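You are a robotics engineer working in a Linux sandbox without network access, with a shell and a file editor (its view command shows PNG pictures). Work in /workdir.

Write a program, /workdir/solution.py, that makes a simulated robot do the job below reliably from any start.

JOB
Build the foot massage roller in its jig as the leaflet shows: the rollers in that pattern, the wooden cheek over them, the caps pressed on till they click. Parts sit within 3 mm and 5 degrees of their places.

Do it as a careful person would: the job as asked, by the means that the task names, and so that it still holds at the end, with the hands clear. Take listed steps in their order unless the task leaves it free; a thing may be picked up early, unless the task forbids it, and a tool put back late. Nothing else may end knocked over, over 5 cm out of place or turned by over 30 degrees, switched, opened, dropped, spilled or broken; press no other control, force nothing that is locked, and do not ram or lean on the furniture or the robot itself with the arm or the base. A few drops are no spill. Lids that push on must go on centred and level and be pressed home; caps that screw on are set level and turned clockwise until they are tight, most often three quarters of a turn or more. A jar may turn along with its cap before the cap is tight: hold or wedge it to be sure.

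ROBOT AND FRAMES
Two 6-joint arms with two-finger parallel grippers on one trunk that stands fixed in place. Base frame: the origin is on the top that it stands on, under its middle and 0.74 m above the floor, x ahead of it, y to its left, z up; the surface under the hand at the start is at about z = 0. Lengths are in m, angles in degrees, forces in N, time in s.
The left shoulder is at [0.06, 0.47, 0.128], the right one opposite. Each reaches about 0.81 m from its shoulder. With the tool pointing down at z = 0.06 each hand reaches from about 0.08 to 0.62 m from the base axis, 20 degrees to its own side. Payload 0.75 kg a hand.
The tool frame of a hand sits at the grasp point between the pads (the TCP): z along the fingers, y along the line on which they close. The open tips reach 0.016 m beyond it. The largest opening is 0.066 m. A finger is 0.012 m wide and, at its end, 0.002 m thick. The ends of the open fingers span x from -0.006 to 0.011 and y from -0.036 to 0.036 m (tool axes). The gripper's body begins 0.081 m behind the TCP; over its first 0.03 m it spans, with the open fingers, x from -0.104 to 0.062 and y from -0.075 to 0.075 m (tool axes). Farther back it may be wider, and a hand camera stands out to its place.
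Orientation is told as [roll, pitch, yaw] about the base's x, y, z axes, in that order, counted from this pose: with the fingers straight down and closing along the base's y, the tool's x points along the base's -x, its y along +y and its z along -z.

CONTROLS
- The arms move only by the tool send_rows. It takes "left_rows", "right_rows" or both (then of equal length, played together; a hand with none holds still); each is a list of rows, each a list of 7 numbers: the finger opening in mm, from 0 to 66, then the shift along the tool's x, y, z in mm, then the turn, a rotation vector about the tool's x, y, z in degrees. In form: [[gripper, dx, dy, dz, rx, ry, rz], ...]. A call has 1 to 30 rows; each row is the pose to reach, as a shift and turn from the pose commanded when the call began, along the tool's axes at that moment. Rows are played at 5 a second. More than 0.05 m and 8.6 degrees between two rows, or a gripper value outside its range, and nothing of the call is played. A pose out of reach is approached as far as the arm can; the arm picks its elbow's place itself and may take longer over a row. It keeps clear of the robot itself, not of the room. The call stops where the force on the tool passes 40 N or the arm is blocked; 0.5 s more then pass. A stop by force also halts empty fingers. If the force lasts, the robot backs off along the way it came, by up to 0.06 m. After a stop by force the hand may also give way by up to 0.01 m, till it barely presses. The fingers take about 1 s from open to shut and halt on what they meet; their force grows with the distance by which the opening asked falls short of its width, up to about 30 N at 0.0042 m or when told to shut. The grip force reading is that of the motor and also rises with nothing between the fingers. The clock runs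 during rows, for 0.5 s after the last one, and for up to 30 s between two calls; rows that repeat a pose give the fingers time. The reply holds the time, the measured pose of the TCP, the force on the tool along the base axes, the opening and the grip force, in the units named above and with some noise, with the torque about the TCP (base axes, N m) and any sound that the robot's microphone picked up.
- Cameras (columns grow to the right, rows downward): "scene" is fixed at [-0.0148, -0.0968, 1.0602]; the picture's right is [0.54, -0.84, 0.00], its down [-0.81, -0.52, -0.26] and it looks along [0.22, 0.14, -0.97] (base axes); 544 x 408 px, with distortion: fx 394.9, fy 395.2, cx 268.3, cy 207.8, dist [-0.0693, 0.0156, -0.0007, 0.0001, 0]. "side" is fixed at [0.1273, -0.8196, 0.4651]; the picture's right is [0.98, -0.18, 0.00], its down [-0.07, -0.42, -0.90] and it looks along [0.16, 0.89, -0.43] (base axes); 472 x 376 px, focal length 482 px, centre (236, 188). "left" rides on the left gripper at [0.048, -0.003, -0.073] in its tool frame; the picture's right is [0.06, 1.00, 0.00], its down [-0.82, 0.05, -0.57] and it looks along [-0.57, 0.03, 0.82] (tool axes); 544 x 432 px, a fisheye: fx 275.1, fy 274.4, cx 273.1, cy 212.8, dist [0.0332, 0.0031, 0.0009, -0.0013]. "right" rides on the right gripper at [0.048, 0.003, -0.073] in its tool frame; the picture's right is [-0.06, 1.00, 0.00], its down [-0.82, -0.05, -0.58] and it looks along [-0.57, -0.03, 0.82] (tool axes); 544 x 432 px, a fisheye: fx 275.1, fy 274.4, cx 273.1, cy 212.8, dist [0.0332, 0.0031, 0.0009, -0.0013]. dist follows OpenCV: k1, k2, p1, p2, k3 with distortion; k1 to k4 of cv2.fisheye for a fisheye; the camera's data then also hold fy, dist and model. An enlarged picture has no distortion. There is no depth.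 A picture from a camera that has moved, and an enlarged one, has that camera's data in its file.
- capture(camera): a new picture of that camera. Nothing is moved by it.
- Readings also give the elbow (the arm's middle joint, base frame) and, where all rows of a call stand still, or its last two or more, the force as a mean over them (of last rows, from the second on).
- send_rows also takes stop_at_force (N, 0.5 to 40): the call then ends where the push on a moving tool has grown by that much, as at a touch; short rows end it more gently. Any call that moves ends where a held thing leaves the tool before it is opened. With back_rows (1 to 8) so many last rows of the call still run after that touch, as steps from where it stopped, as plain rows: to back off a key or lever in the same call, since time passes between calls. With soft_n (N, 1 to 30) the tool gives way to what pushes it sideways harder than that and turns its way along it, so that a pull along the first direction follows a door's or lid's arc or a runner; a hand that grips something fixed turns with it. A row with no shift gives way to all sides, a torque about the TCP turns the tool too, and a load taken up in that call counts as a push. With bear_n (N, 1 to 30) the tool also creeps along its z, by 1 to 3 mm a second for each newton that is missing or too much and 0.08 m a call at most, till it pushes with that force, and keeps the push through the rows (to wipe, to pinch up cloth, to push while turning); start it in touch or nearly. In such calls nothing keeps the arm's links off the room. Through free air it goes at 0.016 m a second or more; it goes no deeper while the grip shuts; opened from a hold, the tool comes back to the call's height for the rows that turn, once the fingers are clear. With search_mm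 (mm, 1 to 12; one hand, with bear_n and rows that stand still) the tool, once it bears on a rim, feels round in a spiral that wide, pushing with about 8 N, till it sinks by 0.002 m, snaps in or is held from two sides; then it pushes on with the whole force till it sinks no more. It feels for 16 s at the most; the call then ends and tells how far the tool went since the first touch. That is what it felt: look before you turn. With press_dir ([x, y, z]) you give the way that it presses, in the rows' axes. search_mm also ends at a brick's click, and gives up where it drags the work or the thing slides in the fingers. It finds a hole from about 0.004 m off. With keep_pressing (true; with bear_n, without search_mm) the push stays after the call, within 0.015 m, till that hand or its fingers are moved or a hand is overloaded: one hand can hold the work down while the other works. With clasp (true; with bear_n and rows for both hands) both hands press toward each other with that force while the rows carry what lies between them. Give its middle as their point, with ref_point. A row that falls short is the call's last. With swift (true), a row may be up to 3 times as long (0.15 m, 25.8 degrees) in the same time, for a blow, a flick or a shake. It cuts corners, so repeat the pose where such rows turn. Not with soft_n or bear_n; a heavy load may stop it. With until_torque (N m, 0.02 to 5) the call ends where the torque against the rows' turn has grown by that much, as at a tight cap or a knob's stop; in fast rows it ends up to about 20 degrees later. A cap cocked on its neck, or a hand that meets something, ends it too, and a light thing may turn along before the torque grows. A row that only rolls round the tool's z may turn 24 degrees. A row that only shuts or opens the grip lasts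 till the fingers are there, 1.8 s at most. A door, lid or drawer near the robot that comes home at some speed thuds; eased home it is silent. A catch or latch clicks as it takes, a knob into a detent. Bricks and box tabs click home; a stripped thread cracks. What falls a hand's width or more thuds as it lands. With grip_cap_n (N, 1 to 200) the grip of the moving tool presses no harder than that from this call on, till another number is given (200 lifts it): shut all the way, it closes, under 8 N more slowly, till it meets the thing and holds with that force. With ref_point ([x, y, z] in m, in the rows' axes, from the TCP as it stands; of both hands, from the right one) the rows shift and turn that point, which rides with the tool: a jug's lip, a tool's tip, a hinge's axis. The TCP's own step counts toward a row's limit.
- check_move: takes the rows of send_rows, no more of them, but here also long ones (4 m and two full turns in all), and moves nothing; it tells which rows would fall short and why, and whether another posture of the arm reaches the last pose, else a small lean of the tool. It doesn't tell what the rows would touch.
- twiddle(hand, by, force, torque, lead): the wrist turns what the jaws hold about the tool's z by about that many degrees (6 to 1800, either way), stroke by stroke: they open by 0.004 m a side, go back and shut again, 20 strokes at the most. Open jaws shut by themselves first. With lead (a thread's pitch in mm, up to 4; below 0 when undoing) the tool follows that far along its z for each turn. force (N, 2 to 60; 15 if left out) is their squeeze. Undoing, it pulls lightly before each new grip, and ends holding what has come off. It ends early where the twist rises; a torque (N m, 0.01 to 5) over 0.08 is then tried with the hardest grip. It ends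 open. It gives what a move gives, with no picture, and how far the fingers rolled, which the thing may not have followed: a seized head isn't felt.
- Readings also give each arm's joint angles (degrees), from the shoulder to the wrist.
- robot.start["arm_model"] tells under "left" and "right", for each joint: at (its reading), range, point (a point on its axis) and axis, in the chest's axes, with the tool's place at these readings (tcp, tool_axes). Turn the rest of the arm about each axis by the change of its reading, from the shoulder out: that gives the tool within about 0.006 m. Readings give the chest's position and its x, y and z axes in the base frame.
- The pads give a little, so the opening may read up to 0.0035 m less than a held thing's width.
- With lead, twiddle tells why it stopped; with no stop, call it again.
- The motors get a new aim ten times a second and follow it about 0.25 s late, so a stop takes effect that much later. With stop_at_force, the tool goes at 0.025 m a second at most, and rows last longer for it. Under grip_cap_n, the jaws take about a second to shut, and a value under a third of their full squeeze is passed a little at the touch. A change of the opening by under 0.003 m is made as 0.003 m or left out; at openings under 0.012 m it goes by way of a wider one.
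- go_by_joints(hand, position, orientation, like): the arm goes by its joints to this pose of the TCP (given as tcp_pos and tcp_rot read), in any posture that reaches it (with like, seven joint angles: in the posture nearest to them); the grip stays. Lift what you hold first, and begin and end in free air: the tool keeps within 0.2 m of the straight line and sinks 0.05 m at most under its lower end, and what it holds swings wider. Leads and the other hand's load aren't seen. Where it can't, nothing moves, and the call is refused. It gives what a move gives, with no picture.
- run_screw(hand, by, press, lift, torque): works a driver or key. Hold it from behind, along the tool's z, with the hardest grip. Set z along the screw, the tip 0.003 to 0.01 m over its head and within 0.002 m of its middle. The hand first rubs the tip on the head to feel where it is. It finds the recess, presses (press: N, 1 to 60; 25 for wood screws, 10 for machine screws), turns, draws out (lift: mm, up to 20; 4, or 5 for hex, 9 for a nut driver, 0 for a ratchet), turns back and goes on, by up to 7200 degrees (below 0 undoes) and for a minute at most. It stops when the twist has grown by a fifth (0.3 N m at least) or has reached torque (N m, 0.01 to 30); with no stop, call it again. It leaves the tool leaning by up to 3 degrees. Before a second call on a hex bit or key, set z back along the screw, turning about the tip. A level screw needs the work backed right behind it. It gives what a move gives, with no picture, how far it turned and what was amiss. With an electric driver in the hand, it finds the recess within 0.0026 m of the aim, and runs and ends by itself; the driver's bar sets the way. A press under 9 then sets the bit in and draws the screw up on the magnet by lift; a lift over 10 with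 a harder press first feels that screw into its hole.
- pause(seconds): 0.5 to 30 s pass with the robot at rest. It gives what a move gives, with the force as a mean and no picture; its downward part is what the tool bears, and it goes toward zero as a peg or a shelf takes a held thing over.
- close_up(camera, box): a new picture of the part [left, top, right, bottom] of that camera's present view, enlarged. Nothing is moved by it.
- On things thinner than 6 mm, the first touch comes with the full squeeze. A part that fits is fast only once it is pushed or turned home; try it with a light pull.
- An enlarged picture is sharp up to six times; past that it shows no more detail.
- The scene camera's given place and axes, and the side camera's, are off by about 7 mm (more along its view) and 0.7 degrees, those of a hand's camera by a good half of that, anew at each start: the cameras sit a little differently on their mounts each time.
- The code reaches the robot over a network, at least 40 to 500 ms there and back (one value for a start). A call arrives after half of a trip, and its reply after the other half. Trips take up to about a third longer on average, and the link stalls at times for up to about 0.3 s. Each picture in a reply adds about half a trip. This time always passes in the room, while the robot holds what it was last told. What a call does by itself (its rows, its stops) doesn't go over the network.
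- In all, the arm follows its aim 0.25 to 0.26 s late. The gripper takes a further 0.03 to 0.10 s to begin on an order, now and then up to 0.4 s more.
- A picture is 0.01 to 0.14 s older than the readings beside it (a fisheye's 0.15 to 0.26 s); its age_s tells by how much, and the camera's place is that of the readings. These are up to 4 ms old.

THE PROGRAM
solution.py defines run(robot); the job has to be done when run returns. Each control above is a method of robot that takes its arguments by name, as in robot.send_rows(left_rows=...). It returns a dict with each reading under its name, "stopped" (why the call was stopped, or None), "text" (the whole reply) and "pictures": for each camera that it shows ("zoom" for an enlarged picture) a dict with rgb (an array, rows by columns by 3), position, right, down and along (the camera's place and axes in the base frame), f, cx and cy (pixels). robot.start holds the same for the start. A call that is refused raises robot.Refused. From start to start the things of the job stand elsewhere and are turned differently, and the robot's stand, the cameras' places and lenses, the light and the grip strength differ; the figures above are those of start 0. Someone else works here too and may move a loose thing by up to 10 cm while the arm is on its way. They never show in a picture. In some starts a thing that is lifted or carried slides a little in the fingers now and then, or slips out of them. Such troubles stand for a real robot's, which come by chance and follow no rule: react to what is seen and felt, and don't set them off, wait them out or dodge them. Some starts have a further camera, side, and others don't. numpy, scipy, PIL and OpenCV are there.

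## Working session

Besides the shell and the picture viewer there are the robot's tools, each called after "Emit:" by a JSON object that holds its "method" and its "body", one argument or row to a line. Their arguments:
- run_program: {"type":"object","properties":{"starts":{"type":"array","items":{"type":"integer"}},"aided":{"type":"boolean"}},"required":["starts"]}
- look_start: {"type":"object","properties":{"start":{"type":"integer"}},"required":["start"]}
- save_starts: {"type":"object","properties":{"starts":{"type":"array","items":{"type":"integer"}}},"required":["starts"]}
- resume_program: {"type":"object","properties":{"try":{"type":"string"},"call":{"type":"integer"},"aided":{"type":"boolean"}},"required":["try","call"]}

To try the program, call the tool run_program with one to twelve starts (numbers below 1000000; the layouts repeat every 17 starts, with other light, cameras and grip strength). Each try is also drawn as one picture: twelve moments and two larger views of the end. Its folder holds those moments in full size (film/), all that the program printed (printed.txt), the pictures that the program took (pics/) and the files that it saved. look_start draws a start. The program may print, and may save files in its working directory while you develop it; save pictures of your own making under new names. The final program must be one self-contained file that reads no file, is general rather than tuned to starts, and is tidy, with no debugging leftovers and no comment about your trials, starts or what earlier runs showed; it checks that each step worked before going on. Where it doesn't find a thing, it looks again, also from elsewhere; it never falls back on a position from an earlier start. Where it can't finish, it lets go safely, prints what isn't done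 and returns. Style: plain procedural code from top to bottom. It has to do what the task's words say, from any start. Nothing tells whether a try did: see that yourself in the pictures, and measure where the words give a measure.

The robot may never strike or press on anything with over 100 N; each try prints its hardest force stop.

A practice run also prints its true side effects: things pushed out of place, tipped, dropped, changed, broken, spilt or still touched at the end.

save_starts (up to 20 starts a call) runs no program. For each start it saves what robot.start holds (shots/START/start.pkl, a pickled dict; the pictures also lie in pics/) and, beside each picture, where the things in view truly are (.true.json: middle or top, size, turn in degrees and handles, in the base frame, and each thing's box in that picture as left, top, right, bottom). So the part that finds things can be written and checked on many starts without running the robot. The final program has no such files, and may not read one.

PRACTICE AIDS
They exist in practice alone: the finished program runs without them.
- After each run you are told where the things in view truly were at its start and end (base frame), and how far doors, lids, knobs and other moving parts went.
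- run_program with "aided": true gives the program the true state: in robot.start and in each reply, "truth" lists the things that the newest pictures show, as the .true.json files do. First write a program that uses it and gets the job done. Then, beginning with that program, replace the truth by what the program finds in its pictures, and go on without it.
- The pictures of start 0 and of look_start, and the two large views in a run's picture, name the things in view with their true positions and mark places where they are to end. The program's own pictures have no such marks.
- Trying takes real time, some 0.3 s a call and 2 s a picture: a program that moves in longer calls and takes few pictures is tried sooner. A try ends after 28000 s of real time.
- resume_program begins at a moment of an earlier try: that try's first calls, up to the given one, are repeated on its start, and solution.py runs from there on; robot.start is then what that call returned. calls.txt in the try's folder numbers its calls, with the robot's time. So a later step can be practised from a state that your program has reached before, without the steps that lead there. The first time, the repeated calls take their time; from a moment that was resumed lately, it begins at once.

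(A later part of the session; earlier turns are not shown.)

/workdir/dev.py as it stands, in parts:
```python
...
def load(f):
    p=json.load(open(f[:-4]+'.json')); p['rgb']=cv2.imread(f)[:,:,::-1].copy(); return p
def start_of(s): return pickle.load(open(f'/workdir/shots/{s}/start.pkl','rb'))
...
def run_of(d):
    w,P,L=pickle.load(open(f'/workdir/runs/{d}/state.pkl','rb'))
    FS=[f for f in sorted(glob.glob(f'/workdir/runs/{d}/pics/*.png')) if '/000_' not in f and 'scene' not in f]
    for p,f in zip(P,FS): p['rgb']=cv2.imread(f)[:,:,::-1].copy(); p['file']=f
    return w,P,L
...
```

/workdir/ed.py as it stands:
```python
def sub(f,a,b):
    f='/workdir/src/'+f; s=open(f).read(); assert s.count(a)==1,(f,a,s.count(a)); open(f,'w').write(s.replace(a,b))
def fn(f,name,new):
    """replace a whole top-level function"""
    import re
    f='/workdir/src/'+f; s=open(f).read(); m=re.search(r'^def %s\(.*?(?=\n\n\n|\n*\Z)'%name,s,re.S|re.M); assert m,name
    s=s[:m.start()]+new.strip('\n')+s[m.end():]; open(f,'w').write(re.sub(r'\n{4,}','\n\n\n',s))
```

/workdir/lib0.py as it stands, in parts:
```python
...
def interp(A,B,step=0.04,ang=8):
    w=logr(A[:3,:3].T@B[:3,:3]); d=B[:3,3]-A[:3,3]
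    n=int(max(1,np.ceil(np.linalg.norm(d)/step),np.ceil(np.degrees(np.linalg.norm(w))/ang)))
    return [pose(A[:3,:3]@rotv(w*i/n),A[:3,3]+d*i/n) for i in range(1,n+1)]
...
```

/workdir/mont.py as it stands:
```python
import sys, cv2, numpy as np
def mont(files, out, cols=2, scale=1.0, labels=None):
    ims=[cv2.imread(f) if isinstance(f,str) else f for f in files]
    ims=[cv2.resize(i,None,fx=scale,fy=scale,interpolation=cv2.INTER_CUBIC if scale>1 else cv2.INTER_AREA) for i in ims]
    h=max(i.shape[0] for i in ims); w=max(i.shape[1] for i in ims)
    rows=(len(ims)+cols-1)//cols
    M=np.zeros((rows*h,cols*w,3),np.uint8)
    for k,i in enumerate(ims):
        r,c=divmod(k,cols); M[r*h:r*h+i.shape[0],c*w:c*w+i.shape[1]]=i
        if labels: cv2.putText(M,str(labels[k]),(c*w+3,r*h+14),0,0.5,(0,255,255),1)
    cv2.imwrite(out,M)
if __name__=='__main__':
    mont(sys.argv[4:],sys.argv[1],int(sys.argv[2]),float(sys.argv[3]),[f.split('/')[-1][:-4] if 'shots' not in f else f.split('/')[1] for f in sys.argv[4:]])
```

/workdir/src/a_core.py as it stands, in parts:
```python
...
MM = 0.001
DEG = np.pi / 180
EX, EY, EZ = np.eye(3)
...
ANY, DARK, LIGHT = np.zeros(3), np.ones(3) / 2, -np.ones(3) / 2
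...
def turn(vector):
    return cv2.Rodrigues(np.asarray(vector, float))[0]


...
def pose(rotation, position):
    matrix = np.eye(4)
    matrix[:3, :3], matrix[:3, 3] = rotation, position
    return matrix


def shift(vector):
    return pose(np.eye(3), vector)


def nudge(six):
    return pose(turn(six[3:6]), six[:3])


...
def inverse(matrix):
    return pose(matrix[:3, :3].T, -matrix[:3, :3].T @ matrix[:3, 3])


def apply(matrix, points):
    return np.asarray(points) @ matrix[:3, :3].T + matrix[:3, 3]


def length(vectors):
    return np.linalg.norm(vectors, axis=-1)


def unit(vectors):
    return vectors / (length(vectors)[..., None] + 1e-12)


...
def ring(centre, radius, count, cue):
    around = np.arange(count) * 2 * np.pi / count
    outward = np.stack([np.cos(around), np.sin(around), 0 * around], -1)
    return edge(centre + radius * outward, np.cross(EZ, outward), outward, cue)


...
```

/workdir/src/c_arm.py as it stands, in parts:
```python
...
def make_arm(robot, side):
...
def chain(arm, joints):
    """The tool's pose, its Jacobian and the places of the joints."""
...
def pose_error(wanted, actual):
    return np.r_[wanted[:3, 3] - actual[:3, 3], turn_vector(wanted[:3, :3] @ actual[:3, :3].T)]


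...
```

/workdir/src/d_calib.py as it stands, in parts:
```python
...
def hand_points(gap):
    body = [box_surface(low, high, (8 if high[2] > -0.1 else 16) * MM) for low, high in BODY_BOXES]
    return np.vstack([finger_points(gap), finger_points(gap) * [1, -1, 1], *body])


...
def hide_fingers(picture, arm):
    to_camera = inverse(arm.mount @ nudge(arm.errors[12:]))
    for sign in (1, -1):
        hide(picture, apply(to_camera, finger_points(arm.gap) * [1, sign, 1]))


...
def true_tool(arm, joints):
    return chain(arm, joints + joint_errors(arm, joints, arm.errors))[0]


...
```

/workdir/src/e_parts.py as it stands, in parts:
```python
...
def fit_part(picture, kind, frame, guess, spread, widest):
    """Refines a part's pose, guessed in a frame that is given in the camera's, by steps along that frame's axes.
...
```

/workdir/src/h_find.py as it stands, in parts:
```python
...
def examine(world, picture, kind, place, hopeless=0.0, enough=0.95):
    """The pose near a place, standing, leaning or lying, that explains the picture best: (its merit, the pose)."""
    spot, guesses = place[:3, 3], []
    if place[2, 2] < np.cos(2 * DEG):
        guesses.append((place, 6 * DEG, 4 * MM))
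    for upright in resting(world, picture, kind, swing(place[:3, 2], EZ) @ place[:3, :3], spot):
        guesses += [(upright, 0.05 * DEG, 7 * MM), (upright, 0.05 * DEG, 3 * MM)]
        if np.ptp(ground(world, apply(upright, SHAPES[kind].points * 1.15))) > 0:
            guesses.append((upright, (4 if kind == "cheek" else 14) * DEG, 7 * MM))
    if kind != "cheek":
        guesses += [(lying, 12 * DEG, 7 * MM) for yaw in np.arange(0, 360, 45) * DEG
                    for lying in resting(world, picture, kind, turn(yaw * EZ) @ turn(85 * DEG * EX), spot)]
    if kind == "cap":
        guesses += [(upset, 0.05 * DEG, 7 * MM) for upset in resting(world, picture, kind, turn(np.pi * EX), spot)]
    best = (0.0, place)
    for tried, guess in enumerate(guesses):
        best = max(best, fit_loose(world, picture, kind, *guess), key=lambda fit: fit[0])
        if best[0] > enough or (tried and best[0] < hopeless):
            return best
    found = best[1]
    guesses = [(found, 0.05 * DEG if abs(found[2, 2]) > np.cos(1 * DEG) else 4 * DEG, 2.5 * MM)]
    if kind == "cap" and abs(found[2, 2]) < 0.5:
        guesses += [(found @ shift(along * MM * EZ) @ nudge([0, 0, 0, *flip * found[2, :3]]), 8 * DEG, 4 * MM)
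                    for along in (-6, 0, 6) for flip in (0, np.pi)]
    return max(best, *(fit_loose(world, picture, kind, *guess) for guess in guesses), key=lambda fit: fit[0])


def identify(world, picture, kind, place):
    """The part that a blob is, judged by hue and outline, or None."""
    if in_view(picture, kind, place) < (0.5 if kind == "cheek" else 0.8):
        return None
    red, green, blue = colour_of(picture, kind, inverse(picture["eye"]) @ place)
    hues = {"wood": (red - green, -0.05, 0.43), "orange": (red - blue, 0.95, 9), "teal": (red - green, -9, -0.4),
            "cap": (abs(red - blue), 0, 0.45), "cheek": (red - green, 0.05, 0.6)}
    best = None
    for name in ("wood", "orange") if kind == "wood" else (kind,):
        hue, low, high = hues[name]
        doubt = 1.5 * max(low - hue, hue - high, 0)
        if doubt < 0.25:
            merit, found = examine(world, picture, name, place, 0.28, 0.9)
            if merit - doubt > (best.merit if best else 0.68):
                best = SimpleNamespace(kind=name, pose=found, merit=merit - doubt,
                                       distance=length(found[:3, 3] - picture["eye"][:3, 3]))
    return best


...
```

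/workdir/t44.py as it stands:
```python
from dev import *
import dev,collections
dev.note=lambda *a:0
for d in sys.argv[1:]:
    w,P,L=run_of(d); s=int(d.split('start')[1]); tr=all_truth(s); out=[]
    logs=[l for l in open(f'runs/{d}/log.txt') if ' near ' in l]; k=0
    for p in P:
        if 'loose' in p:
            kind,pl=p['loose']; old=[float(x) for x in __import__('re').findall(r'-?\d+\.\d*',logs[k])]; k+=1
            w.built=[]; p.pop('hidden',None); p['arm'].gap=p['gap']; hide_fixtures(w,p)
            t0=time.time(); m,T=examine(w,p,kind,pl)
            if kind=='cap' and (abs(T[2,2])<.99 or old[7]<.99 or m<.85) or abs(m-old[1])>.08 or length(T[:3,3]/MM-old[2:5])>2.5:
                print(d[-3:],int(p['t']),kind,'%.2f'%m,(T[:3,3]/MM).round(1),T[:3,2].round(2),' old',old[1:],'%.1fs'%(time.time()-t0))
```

View /workdir/v/a.png

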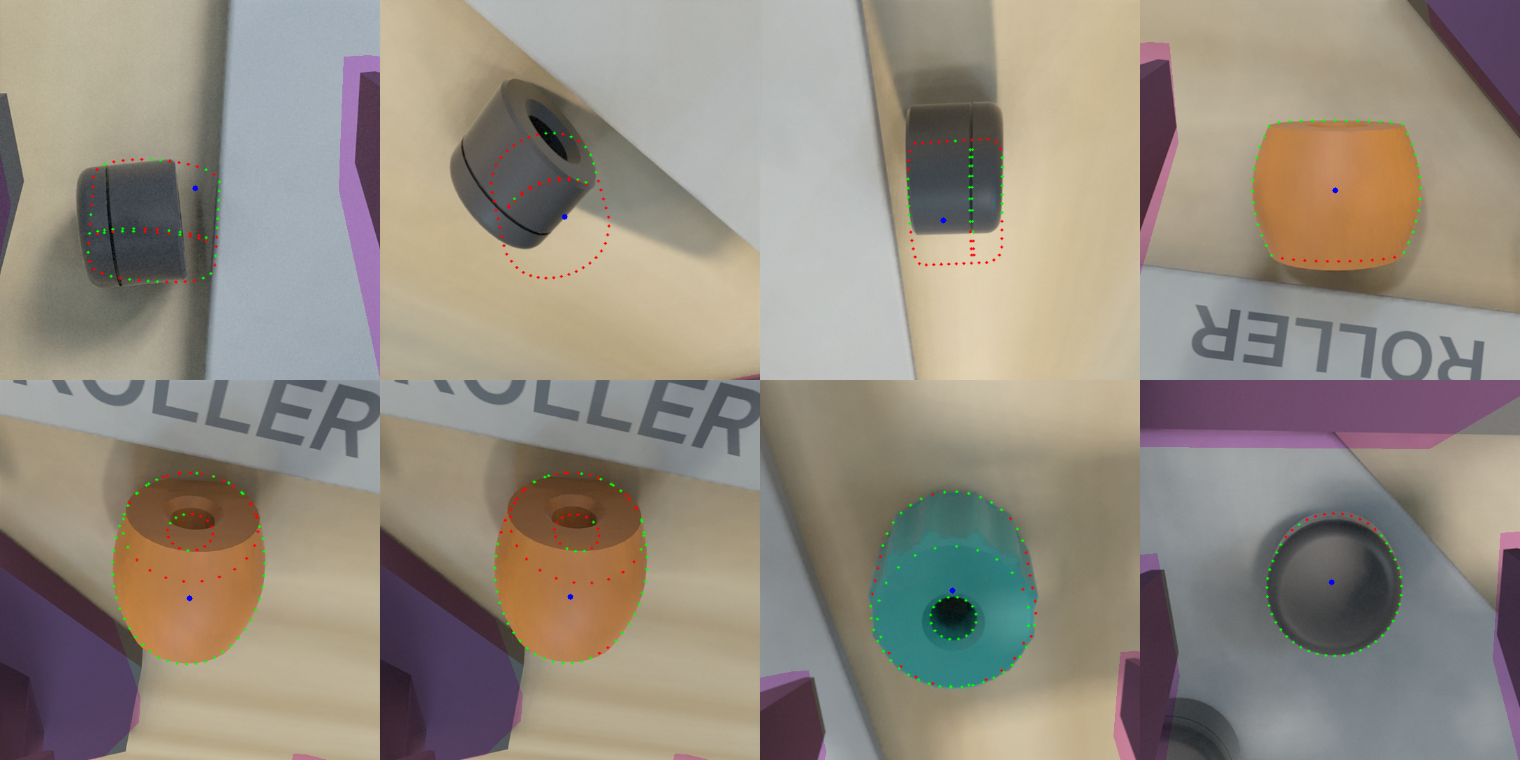

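```bash
cd /workdir; python3 - <<'E'
from ed import *
sub('h_find.py','''    if kind == "cap" and abs(found[2, 2]) < 0.5:
        guesses += [(found @ shift(along * MM * EZ) @ nudge([0, 0, 0, *flip * found[2, :3]]), 8 * DEG, 4 * MM)
                    for along in (-6, 0, 6) for flip in (0, np.pi)]
''','''    if abs(found[2, 2]) < 0.5:
        up, level = found[2, :3], unit(np.cross(found[2, :3], EZ))
        changes = [pose(turn(flip * up), along * MM * EZ) for along in (-6, 0, 6) for flip in (0, np.pi)]
        changes = changes * (kind == "cap") + [pose(turn(tilt * DEG * level), np.zeros(3)) for tilt in (-16, 16)]
        guesses += [(found @ change, 8 * DEG, 4 * MM) for change in changes]
''')
sub('h_find.py','''def identify(''','''def examine_closely(world, picture, part):
    """Like examine, starting from places all round the part's if that gives no good fit."""
    best = (0.0, part.pose)
    for offset in [np.zeros(3), *ring(0, 9 * MM, 6, ANY)[:, :3]]:
        best = max(best, examine(world, picture, part.kind, shift(offset) @ part.pose), key=lambda fit: fit[0])
        if best[0] > 0.8:
            break
    return best


def identify(''')
E
sed -i 's/m,T=examine(w,p,kind,pl)/m,T=examine_closely(w,p,SimpleNamespace(kind=kind,pose=pl))/; s/if kind==.cap. and (abs(T\[2,2\])<.99 or old\[7\]<.99 or m<.85) or abs(m-old\[1\])>.08 or length(T\[:3,3\]\/MM-old\[2:5\])>2.5:/if m<.85 or old[1]<.5:/' t44.py
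python3 t44.py 010_start106 010_start116 010_start115 010_start113 010_start104  010_start102 010_start107 010_start109 2>&1 | cut -c1-150
cat > t46.py <<'E'
from dev import *
import dev
dev.note=lambda *a:0
for d in sorted(glob.glob('runs/010*')):
    w,P,L=run_of(d[5:])
    for p in P:
        if p.get('held',[0])[0]=='cap':
            H=p['held'][1]; arm=p['arm']; arm.gap=20*MM; p.pop('hidden',None); hide_fingers(p,arm)
            ts=inverse(p['eye'])@true_tool(arm,p['joints']); o=[]
            for slide,tilt in((0,0),(5,0),(-5,0),(0,14),(0,-14),(0,30),(0,-30)):
                fr=ts@shift(H[:3,3]-slide*MM*H[:3,2]); g=pose(turn(tilt*DEG*EY)@H[:3,:3],np.zeros(3))
                T,s=fit_part(p,'cap',fr,g,np.array([3*MM,2*MM,3*MM,1.5*DEG,5*DEG,.5*DEG]),4*MM); e=pose_error(inverse(ts)@T,H); o.append((round(s,2),*(e[[0,2]]/MM).round(1).tolist(),round(e[4]/DEG)))
            b=max(o[1:])
            print(d[-3:],int(p['t']),'lean %3.0f'%np.degrees(np.arctan2(-H[0,2],-H[2,2])),o[0],b if b[0]>o[0][0] else '')
E
python3 t46.py | sed 's/np.float64//g' | awk '{printf "%s   ", $0; if (NR%2==0) print ""}'
```

```text
106 288 teal 0.82 [ 368.7 -330.    21.2] [-0.04 -0.03  1.  ]  old [0.8, 369.02, -329.81, 20.75, -0.0, 0.0, 1.0] 1.3s
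106 379 teal 0.77 [166.8 110.1  22.3] [0. 0. 1.]  old [0.75, 166.78, 110.01, 21.98, 0.0, 0.0, 1.0] 1.6s
106 428 teal 0.74 [349.2  -2.1  22.5] [-0. -0.  1.]  old [0.73, 349.17, -2.1, 22.5, -0.0, -0.0, 1.0] 1.5s
106 569 teal 0.84 [311.6 482.4  20.2] [-0.  0.  1.]  old [0.83, 311.55, 482.36, 20.36, -0.0, 0.0, 1.0] 0.2s
106 857 cap 0.81 [ 413.4 -216.7    8.6] [0.98 0.19 0.01]  old [0.65, 411.38, -216.45, 6.5, 0.0, 0.0, 1.0] 0.4s
106 879 cap 0.83 [ 416.  -216.3    8.8] [0.98 0.17 0.04]  old [0.84, 416.01, -216.24, 9.43, 0.98, 0.17, 0.13] 0.4s
116 229 teal 0.77 [ 310.1 -373.2   22. ] [ 0. -0.  1.]  old [0.77, 310.05, -373.2, 22.13, 0.0, -0.0, 1.0] 1.5s
116 301 teal 0.75 [147.1 108.3  14.5] [-0. -0.  1.]  old [0.78, 146.69, 106.06, 19.49, -0.01, -0.01, 1.0] 1.5s
116 335 teal 0.73 [ 291.3 -316.2   22.2] [-0.  0.  1.]  old [0.68, 291.33, -316.16, 22.01, -0.0, 0.0, 1.0] 1.5s
115 216 wood 0.03 [399.  210.8  20.9] [-0.  0.  1.]  old [0.01, 394.8, 200.43, 20.99, -0.0, 0.0, 1.0] 1.5s
115 270 teal 0.82 [ 559.6 -305.1   14.5] [-0. -0.  1.]  old [0.81, 559.6, -305.06, 14.5, -0.0, -0.0, 1.0] 0.2s
115 395 teal 0.82 [ 198.5 -217.2   20.9] [-0. -0.  1.]  old [0.83, 198.53, -217.2, 20.86, -0.0, -0.0, 1.0] 0.2s
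115 484 teal 0.81 [341.1 244.2  21.9] [-0.  0.  1.]  old [0.81, 341.09, 244.22, 21.95, -0.0, 0.0, 1.0] 0.6s
115 712 cap 0.92 [ 162.8 -269.6    9. ] [-1.   -0.02  0.07]  old [0.46, 165.03, -274.16, 16.63, 0.03, -1.0, -0.02] 0.3s
115 863 cap 0.88 [ 164.1 -271.4   10.1] [-1.   -0.01  0.07]  old [0.21, 170.6, -279.1, 17.92, -0.99, -0.07, 0.13] 1.3s
115 998 cap 0.92 [ 162.7 -270.3    9. ] [-1.   -0.02  0.08]  old [0.48, 165.17, -275.26, 17.77, -0.0, 0.98, 0.18] 0.3s
115 1067 cap 0.92 [ 162.7 -269.8    9.2] [-1.   -0.03  0.08]  old [0.48, 165.32, -274.41, 17.51, -0.02, 0.99, 0.14] 2.0s
113 437 teal 0.83 [426.  338.4  20.7] [-0.01 -0.01  1.  ]  old [0.82, 425.93, 338.35, 20.85, -0.01, -0.0, 1.0] 0.7s
113 487 teal 0.75 [ 443.5 -288.2   21.8] [-0. -0.  1.]  old [0.75, 443.48, -288.17, 21.76, -0.0, -0.0, 1.0] 2.4s
113 625 teal 0.82 [308.3 391.5  20.7] [-0.  0.  1.]  old [0.78, 308.23, 391.5, 20.8, -0.0, 0.0, 1.0] 0.4s
113 752 orange 0.84 [156.7 364.7  15.9] [-0.93 -0.13  0.33]  old [0.48, 163.16, 365.77, 21.28, 0.21, 0.08, 0.97] 0.2s
113 790 orange 0.83 [156.9 364.6  15.9] [-0.93 -0.13  0.33]  old [0.5, 163.68, 365.71, 21.43, 0.24, 0.08, 0.97] 0.2s
104 274 teal 0.80 [ 320.1 -328.3   21.7] [-0. -0.  1.]  old [0.77, 320.07, -328.32, 21.87, -0.0, -0.0, 1.0] 1.5s
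104 401 teal 0.78 [ 134.  -114.    13.9] [-0. -0.  1.]  old [0.78, 133.96, -114.04, 14.1, -0.0, 0.0, 1.0] 1.5s
102 209 teal 0.81 [ 505.6 -289.8   12.8] [-0. -0.  1.]  old [0.8, 505.61, -289.81, 12.82, -0.0, -0.0, 1.0] 0.6s
102 295 teal 0.80 [390.9 111.3  22.5] [-0. -0.  1.]  old [0.8, 390.87, 111.35, 22.5, -0.0, -0.0, 1.0] 1.5s
102 337 teal 0.83 [ 325.2 -136.    21.5] [-0. -0.  1.]  old [0.83, 325.18, -136.02, 21.51, -0.0, -0.0, 1.0] 0.2s
102 415 teal 0.81 [321.8 412.7  21.8] [-0.  0.  1.]  old [0.83, 321.73, 412.7, 21.95, -0.0, 0.0, 1.0] 0.2s
107 330 teal 0.77 [114.8 173.2  18. ] [-0.35  0.02  0.94]  old [0.65, 112.88, 173.94, 22.33, -0.35, 0.01, 0.94] 1.8s
107 346 teal 0.74 [115.4 173.3  18. ] [-0.33 -0.    0.95]  old [0.67, 115.7, 172.91, 22.2, -0.29, -0.03, 0.96] 2.3s
107 486 teal 0.82 [308.  203.9  21.5] [-0.  0.  1.]  old [0.8, 308.01, 203.85, 21.48, -0.0, 0.0, 1.0] 0.2s
109 230 teal 0.84 [ 411.2 -291.6   22.5] [-0. -0.  1.]  old [0.84, 411.22, -291.64, 22.5, -0.0, -0.0, 1.0] 0.2s
109 328 teal 0.77 [399.5 118.   22.4] [-0.  0.  1.]  old [0.77, 399.55, 118.04, 22.38, -0.0, 0.0, 1.0] 1.6s
109 372 teal 0.79 [ 309.5 -114.3   22.5] [0. 0. 1.]  old [0.81, 309.49, -114.26, 22.5, 0.0, 0.0, 1.0] 1.3s
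109 469 teal 0.77 [243.4 195.9  21.8] [-0.  0.  1.]  old [0.77, 243.36, 195.85, 21.78, -0.0, 0.0, 1.0] 1.6s
102 613 lean  10 ((0.91), 0.2, -0.6, 0) ((0.94), 1.4, -2.2, -12)   102 617 lean  10 ((0.91), 0.4, -0.1, 0) ((0.97), 1.7, -2.0, -12)   
102 660 lean  20 ((0.92), 0.2, -0.9, 0)    102 664 lean  20 ((0.87), 0.4, -0.0, -1)    
102 724 lean  40 ((0.81), -2.2, -1.5, 0) ((0.88), -2.1, -1.7, 0)   102 772 lean  -0 ((0.95), -0.9, -1.4, 0) ((0.97), 0.9, -3.7, -10)   
102 780 lean   0 ((0.97), 0.5, 0.0, 1) ((1.0), 1.0, -0.6, -1)   103 739 lean  -0 ((0.85), 0.8, 0.2, 0) ((0.88), -2.1, 1.6, -30)   
103 806 lean -15 ((0.97), 0.4, 1.8, -6)    103 812 lean -21 ((0.97), 0.1, 0.2, -1)    
103 862 lean   0 ((0.82), 0.2, 0.3, 0) ((0.91), 1.9, -2.5, -10)   103 868 lean  -1 ((0.84), 1.0, -1.2, 1) ((0.97), 1.9, -2.5, -1)   
104 767 lean   0 ((0.79), 1.6, -0.2, 1) ((0.97), -1.0, 0.7, -30)   104 776 lean   1 ((0.97), 1.5, -1.5, 1)    
104 809 lean  -0 ((0.85), 0.3, -0.4, 0) ((0.88), 1.8, -2.7, -9)   104 847 lean   0 ((0.74), -0.3, 0.5, -1) ((0.82), 0.9, -1.4, -3)   
104 852 lean  -4 ((0.91), 1.5, -1.5, 2) ((0.97), 2.3, -2.8, -1)   104 899 lean  20 ((1.0), -2.3, -2.3, 0)    
104 907 lean  21 ((0.9), 0.9, -0.4, -1)    106 788 lean  10 ((0.96), 0.2, 0.2, 0) ((0.98), 0.0, 0.6, -1)   
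106 793 lean  10 ((0.84), 0.7, 0.0, 0) ((0.88), 2.0, -2.1, -11)   106 958 lean  30 ((0.96), 1.5, -4.3, -1)    
106 1121 lean  -0 ((0.91), 1.3, 1.0, -1) ((0.97), -1.3, 1.7, -31)   106 1133 lean  -1 ((0.84), 1.2, -1.1, 1) ((0.91), 1.1, -3.7, -29)   
107 706 lean  -0 ((0.94), 0.5, -1.3, 0)    107 711 lean   0 ((0.9), 1.8, -1.1, 2)    
107 744 lean  10 ((0.98), -0.8, -1.8, 0)    107 749 lean  11 ((0.89), 1.1, -0.9, -1)    
107 786 lean  20 ((0.94), 0.5, 0.5, 0) ((0.96), 0.4, 0.8, 0)   107 791 lean  21 ((0.83), 0.7, -0.4, -1)    
109 704 lean  10 ((0.96), 0.3, -0.3, 0)    109 709 lean  10 ((0.96), 0.8, -0.1, 0)    
109 744 lean  20 ((0.9), 1.0, -1.8, 0)    109 779 lean  20 ((0.94), 0.4, -2.7, 0)    
109 820 lean  20 ((0.92), 1.4, -0.8, 0)    109 826 lean  20 ((0.88), 0.8, -0.4, 0)    
109 866 lean   0 ((0.88), 0.8, -0.5, 1) ((0.94), -2.0, 0.8, -29)   109 871 lean   1 ((0.88), 0.2, -0.5, 1) ((0.94), 0.9, -1.6, -2)   
113 992 lean  20 ((0.98), 0.2, -2.3, 0)    113 1037 lean  10 ((0.85), 0.3, -0.5, 0) ((0.97), 1.6, -2.5, -11)   
113 1044 lean  11 ((0.78), 1.7, -1.8, 1) ((0.85), 0.6, -0.1, 0)   113 1094 lean  20 ((0.92), -0.5, 0.1, 0)    
113 1101 lean  21 ((0.77), 0.8, -0.2, 0)    113 1164 lean  -0 ((0.97), -0.3, -0.8, 0) ((1.0), 1.6, -3.5, -9)   
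113 1173 lean  -0 ((0.91), 0.2, -0.1, 0) ((0.97), 2.0, -2.9, -10)   114 722 lean  20 ((0.96), -0.5, -1.2, 0)    
114 733 lean  21 ((0.82), 0.5, 0.3, 0)    114 781 lean  30 ((1.0), 0.4, -2.1, 0)    
114 789 lean  30 ((0.87), 0.9, -0.1, 0)    114 841 lean  46 ((0.91), -0.3, -2.1, -1)    
114 847 lean  45 ((0.8), 0.5, -0.5, 0)    115 684 lean  10 ((0.96), -0.1, -1.6, 0)    
115 692 lean  11 ((0.9), 0.5, -0.2, -1) ((0.94), 1.7, -2.0, -11)   115 755 lean  20 ((0.96), -0.3, -0.9, 0)    
115 760 lean  20 ((0.8), 0.5, -0.3, 0)    116 622 lean   0 ((0.76), -0.0, -0.0, 0) ((0.89), -2.5, 0.7, -30)   
116 629 lean -30 ((0.74), -0.3, 1.1, -1) ((0.97), 4.3, -3.3, 21)   116 670 lean  -0 ((0.76), 0.4, -2.0, 2) ((0.92), -2.2, 0.3, -17)   
116 675 lean -17 ((0.71), 0.0, 0.6, -1) ((1.0), 5.4, -6.9, 5)   116 679 lean -17 ((0.86), -0.5, 0.8, 0) ((1.0), 5.0, -6.9, 5)   
116 684 lean -17 ((0.81), -1.2, 0.5, -2) ((0.94), 5.1, -8.0, 7)   116 695 lean -17 ((0.78), -0.7, -0.5, 0) ((0.94), 5.0, -8.1, 7)   
116 851 lean   0 ((0.82), -0.1, 0.1, 0) ((0.83), -2.1, 0.1, -30)   116 885 lean   0 ((0.6), 0.1, -0.2, 0) ((0.76), 1.0, -1.8, -3)   
116 891 lean -30 ((0.74), -0.4, 1.4, -1) ((1.0), 4.1, -2.9, 21)   116 924 lean  -0 ((0.79), 1.0, 0.6, -1)    
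116 955 lean  -0 ((0.7), 1.1, 0.7, 0) ((0.83), -1.3, 1.3, -30)   116 960 lean -31 ((0.64), 2.6, -1.2, 0) ((1.0), 2.6, 1.6, 29)   
116 993 lean   0 ((0.74), 0.4, -0.0, 0) ((0.8), -1.9, 0.5, -30)   116 1023 lean  -0 ((0.76), 0.0, -0.0, 0) ((0.84), 1.6, -2.8, -10)   
116 1029 lean -30 ((0.67), -0.7, 1.1, 0) ((1.0), 2.2, -0.1, 31)   
```

```bash
cd /workdir; cat > t47.py <<'E'
from dev import *
rb=SimpleNamespace(start=start_of(0)); arm=make_arm(rb,'right')
def segd(p,a,b):
    t=np.clip((p-a)@(b-a)/((b-a)@(b-a)),0,1); return length(p-a-t[:,None]*(b-a))
for f in('self2.pkl','self.pkl'):
    D=pickle.load(open(f,'rb')); F=[]
    for q,y,s in D:
        T,J,p=chain(arm,q); H=apply(T,hand_points(66*MM)); P=H-p[0]*[1,1,0]
        base=np.maximum(length(P[:,:2])-np.interp(P[:,2],[.02,.06],[.105,.113]),P[:,2]-.086).min()
        up=unit(p[2]-p[1]); up=turn(-11.3*DEG*J[3:,1])@up
        F.append((y,base,segd(H,p[1],p[1]+.3*up).min(),segd(H,p[0],p[1]).min(),length(H[:,:2]).min(),s,*q/DEG,T[2,3]))
    F=np.array(F); F[:,1:6]/=MM; ok=F[F[:,0]==0]; bad=F[F[:,0]==1]
    print(f,'ok base pct',np.percentile(ok[:,1],[0,1,5,10,20]).round(),'upper',np.percentile(ok[:,2],[0,1,5,10]).round(),'col',np.percentile(ok[:,3],[0,1,5,10]).round())
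    r=bad[(bad[:,1]>0)&(bad[:,4]>45)]; print(len(bad),len(r)); print(r[np.argsort(r[:,1])][-22:,1:].round(2))
E
python3 t47.py
```

```text
self2.pkl ok base pct [-17. -10.  -5.  -3.   2.] upper [42. 46. 53. 62.] col [42. 47. 55. 66.]
493 9
[[   0.89   98.43   98.14  275.87    4.     58.71   -8.58  148.11    3.03   65.89    4.52    0.03]
 [   2.36  104.2   103.98  377.46    4.     26.32   -6.25  146.57   -3.47   67.3    -4.81    0.03]
 [   2.85   40.23   43.66  313.62   16.    110.93  -51.58  163.26  -40.29   76.63  108.      0.1 ]
 [   4.97   12.93   12.93  306.14   24.     55.84  -33.31  163.09    5.33   37.46  161.8     0.02]
 [  10.16    9.46    9.46  419.6    10.      6.81  -49.57  161.61  -10.25   47.73 -153.9     0.07]
 [  17.43   34.14   35.72  294.77   11.    143.08  -40.64  159.18  -40.73   91.97  131.07    0.12]
 [  22.71   40.91   40.91  309.4     4.     47.42  -54.01  149.3     3.06   84.88  -93.64    0.13]
 [  23.44   45.4    48.11  381.91   21.    -18.75  -61.39  156.42   30.03   91.44   77.57    0.13]
 [  34.41   38.75   38.82  327.11   13.     52.86  -50.3   150.77  -24.83   95.44  -57.29    0.14]]
self.pkl ok base pct [-20.  -7.  -1.   3.   9.] upper [34. 49. 64. 77.] col [34. 52. 65. 77.]
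216 33
[[   7.48   48.91   42.69  332.36   17.     35.68  -18.04  144.86   10.27   97.06    6.83    0.11]
 [   9.08   30.2    32.65  261.25    4.     61.65  -14.05  142.45    1.56  105.57   53.47    0.13]
 [   9.24   49.25   49.24  433.84    8.     -5.78  -16.67  143.63   -1.52  102.92 -158.18    0.12]
 [  11.65   57.     57.    393.41    8.     -4.07  -20.7   144.91   16.05   93.16 -139.36    0.11]
 [  11.87   38.29   38.29  225.99   12.     71.83   -9.74  142.58   -3.57  103.64  -20.93    0.12]
 [  15.04   41.83   52.1   231.54   10.     68.84  -10.37  141.08   -6.43  110.26   67.77    0.14]
 [  19.17   54.17   61.56  364.67    3.     34.21  -17.57  145.44  -23.65  105.32  113.29    0.14]
 [  19.51   17.32   19.57  430.12   13.      0.05  -21.95  145.08   -5.23  105.57  -37.63    0.13]
 [  20.45   41.59   41.61  441.93    8.    -27.05   -9.51  143.4    17.76  107.13 -140.1     0.14]
 [  24.76   37.11   41.35  440.04    6.    -22.64  -25.93  141.72   -2.6   107.32 -113.81    0.15]
 [  26.18   25.38   25.38  294.69   15.     67.98  -32.3   147.05   14.45  103.01   40.73    0.14]
 [  26.77   37.06   38.24  284.74   13.    115.02  -38.07  144.5     5.24  104.66  118.21    0.15]
 [  28.57   70.7    75.4   215.78    6.    121.31   -9.63  144.03  -22.8   115.66   78.68    0.17]
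 [  30.2    54.38   62.3   452.     12.      2.63   -8.94  142.97  -22.2   110.87  -51.33    0.15]
 [  30.53   37.8    43.68  217.73    4.     95.77  -25.14  140.23   -0.88  107.85  -64.62    0.15]
 [  32.51  161.48  146.65  163.3     7.    102.52   14.31  139.49   -0.16   49.7   -79.83   -0.05]
 [  44.14   38.8    56.86  459.46   10.    -23.78  -25.5   139.76    4.66  113.51   93.87    0.17]
 [  54.8    39.78   46.79  465.49   16.     -8.88  -23.96  141.68  -17.07  114.7   -27.75    0.17]
 [  55.8    33.04   35.24  380.61    9.      4.8   -31.91  143.42   16.3   111.89   -0.97    0.17]
 [  60.47   50.39   56.82  332.54   14.     23.81  -31.99  145.55   26.9   113.48   -5.2     0.18]
 [  62.64   51.72   60.4   251.31   17.    100.22  -27.24  146.46   31.3   116.36  -11.66    0.19]
 [ 303.    313.06  451.47   47.57   18.    110.92   -0.78   72.19    2.43   69.44   -3.1     0.37]]
```

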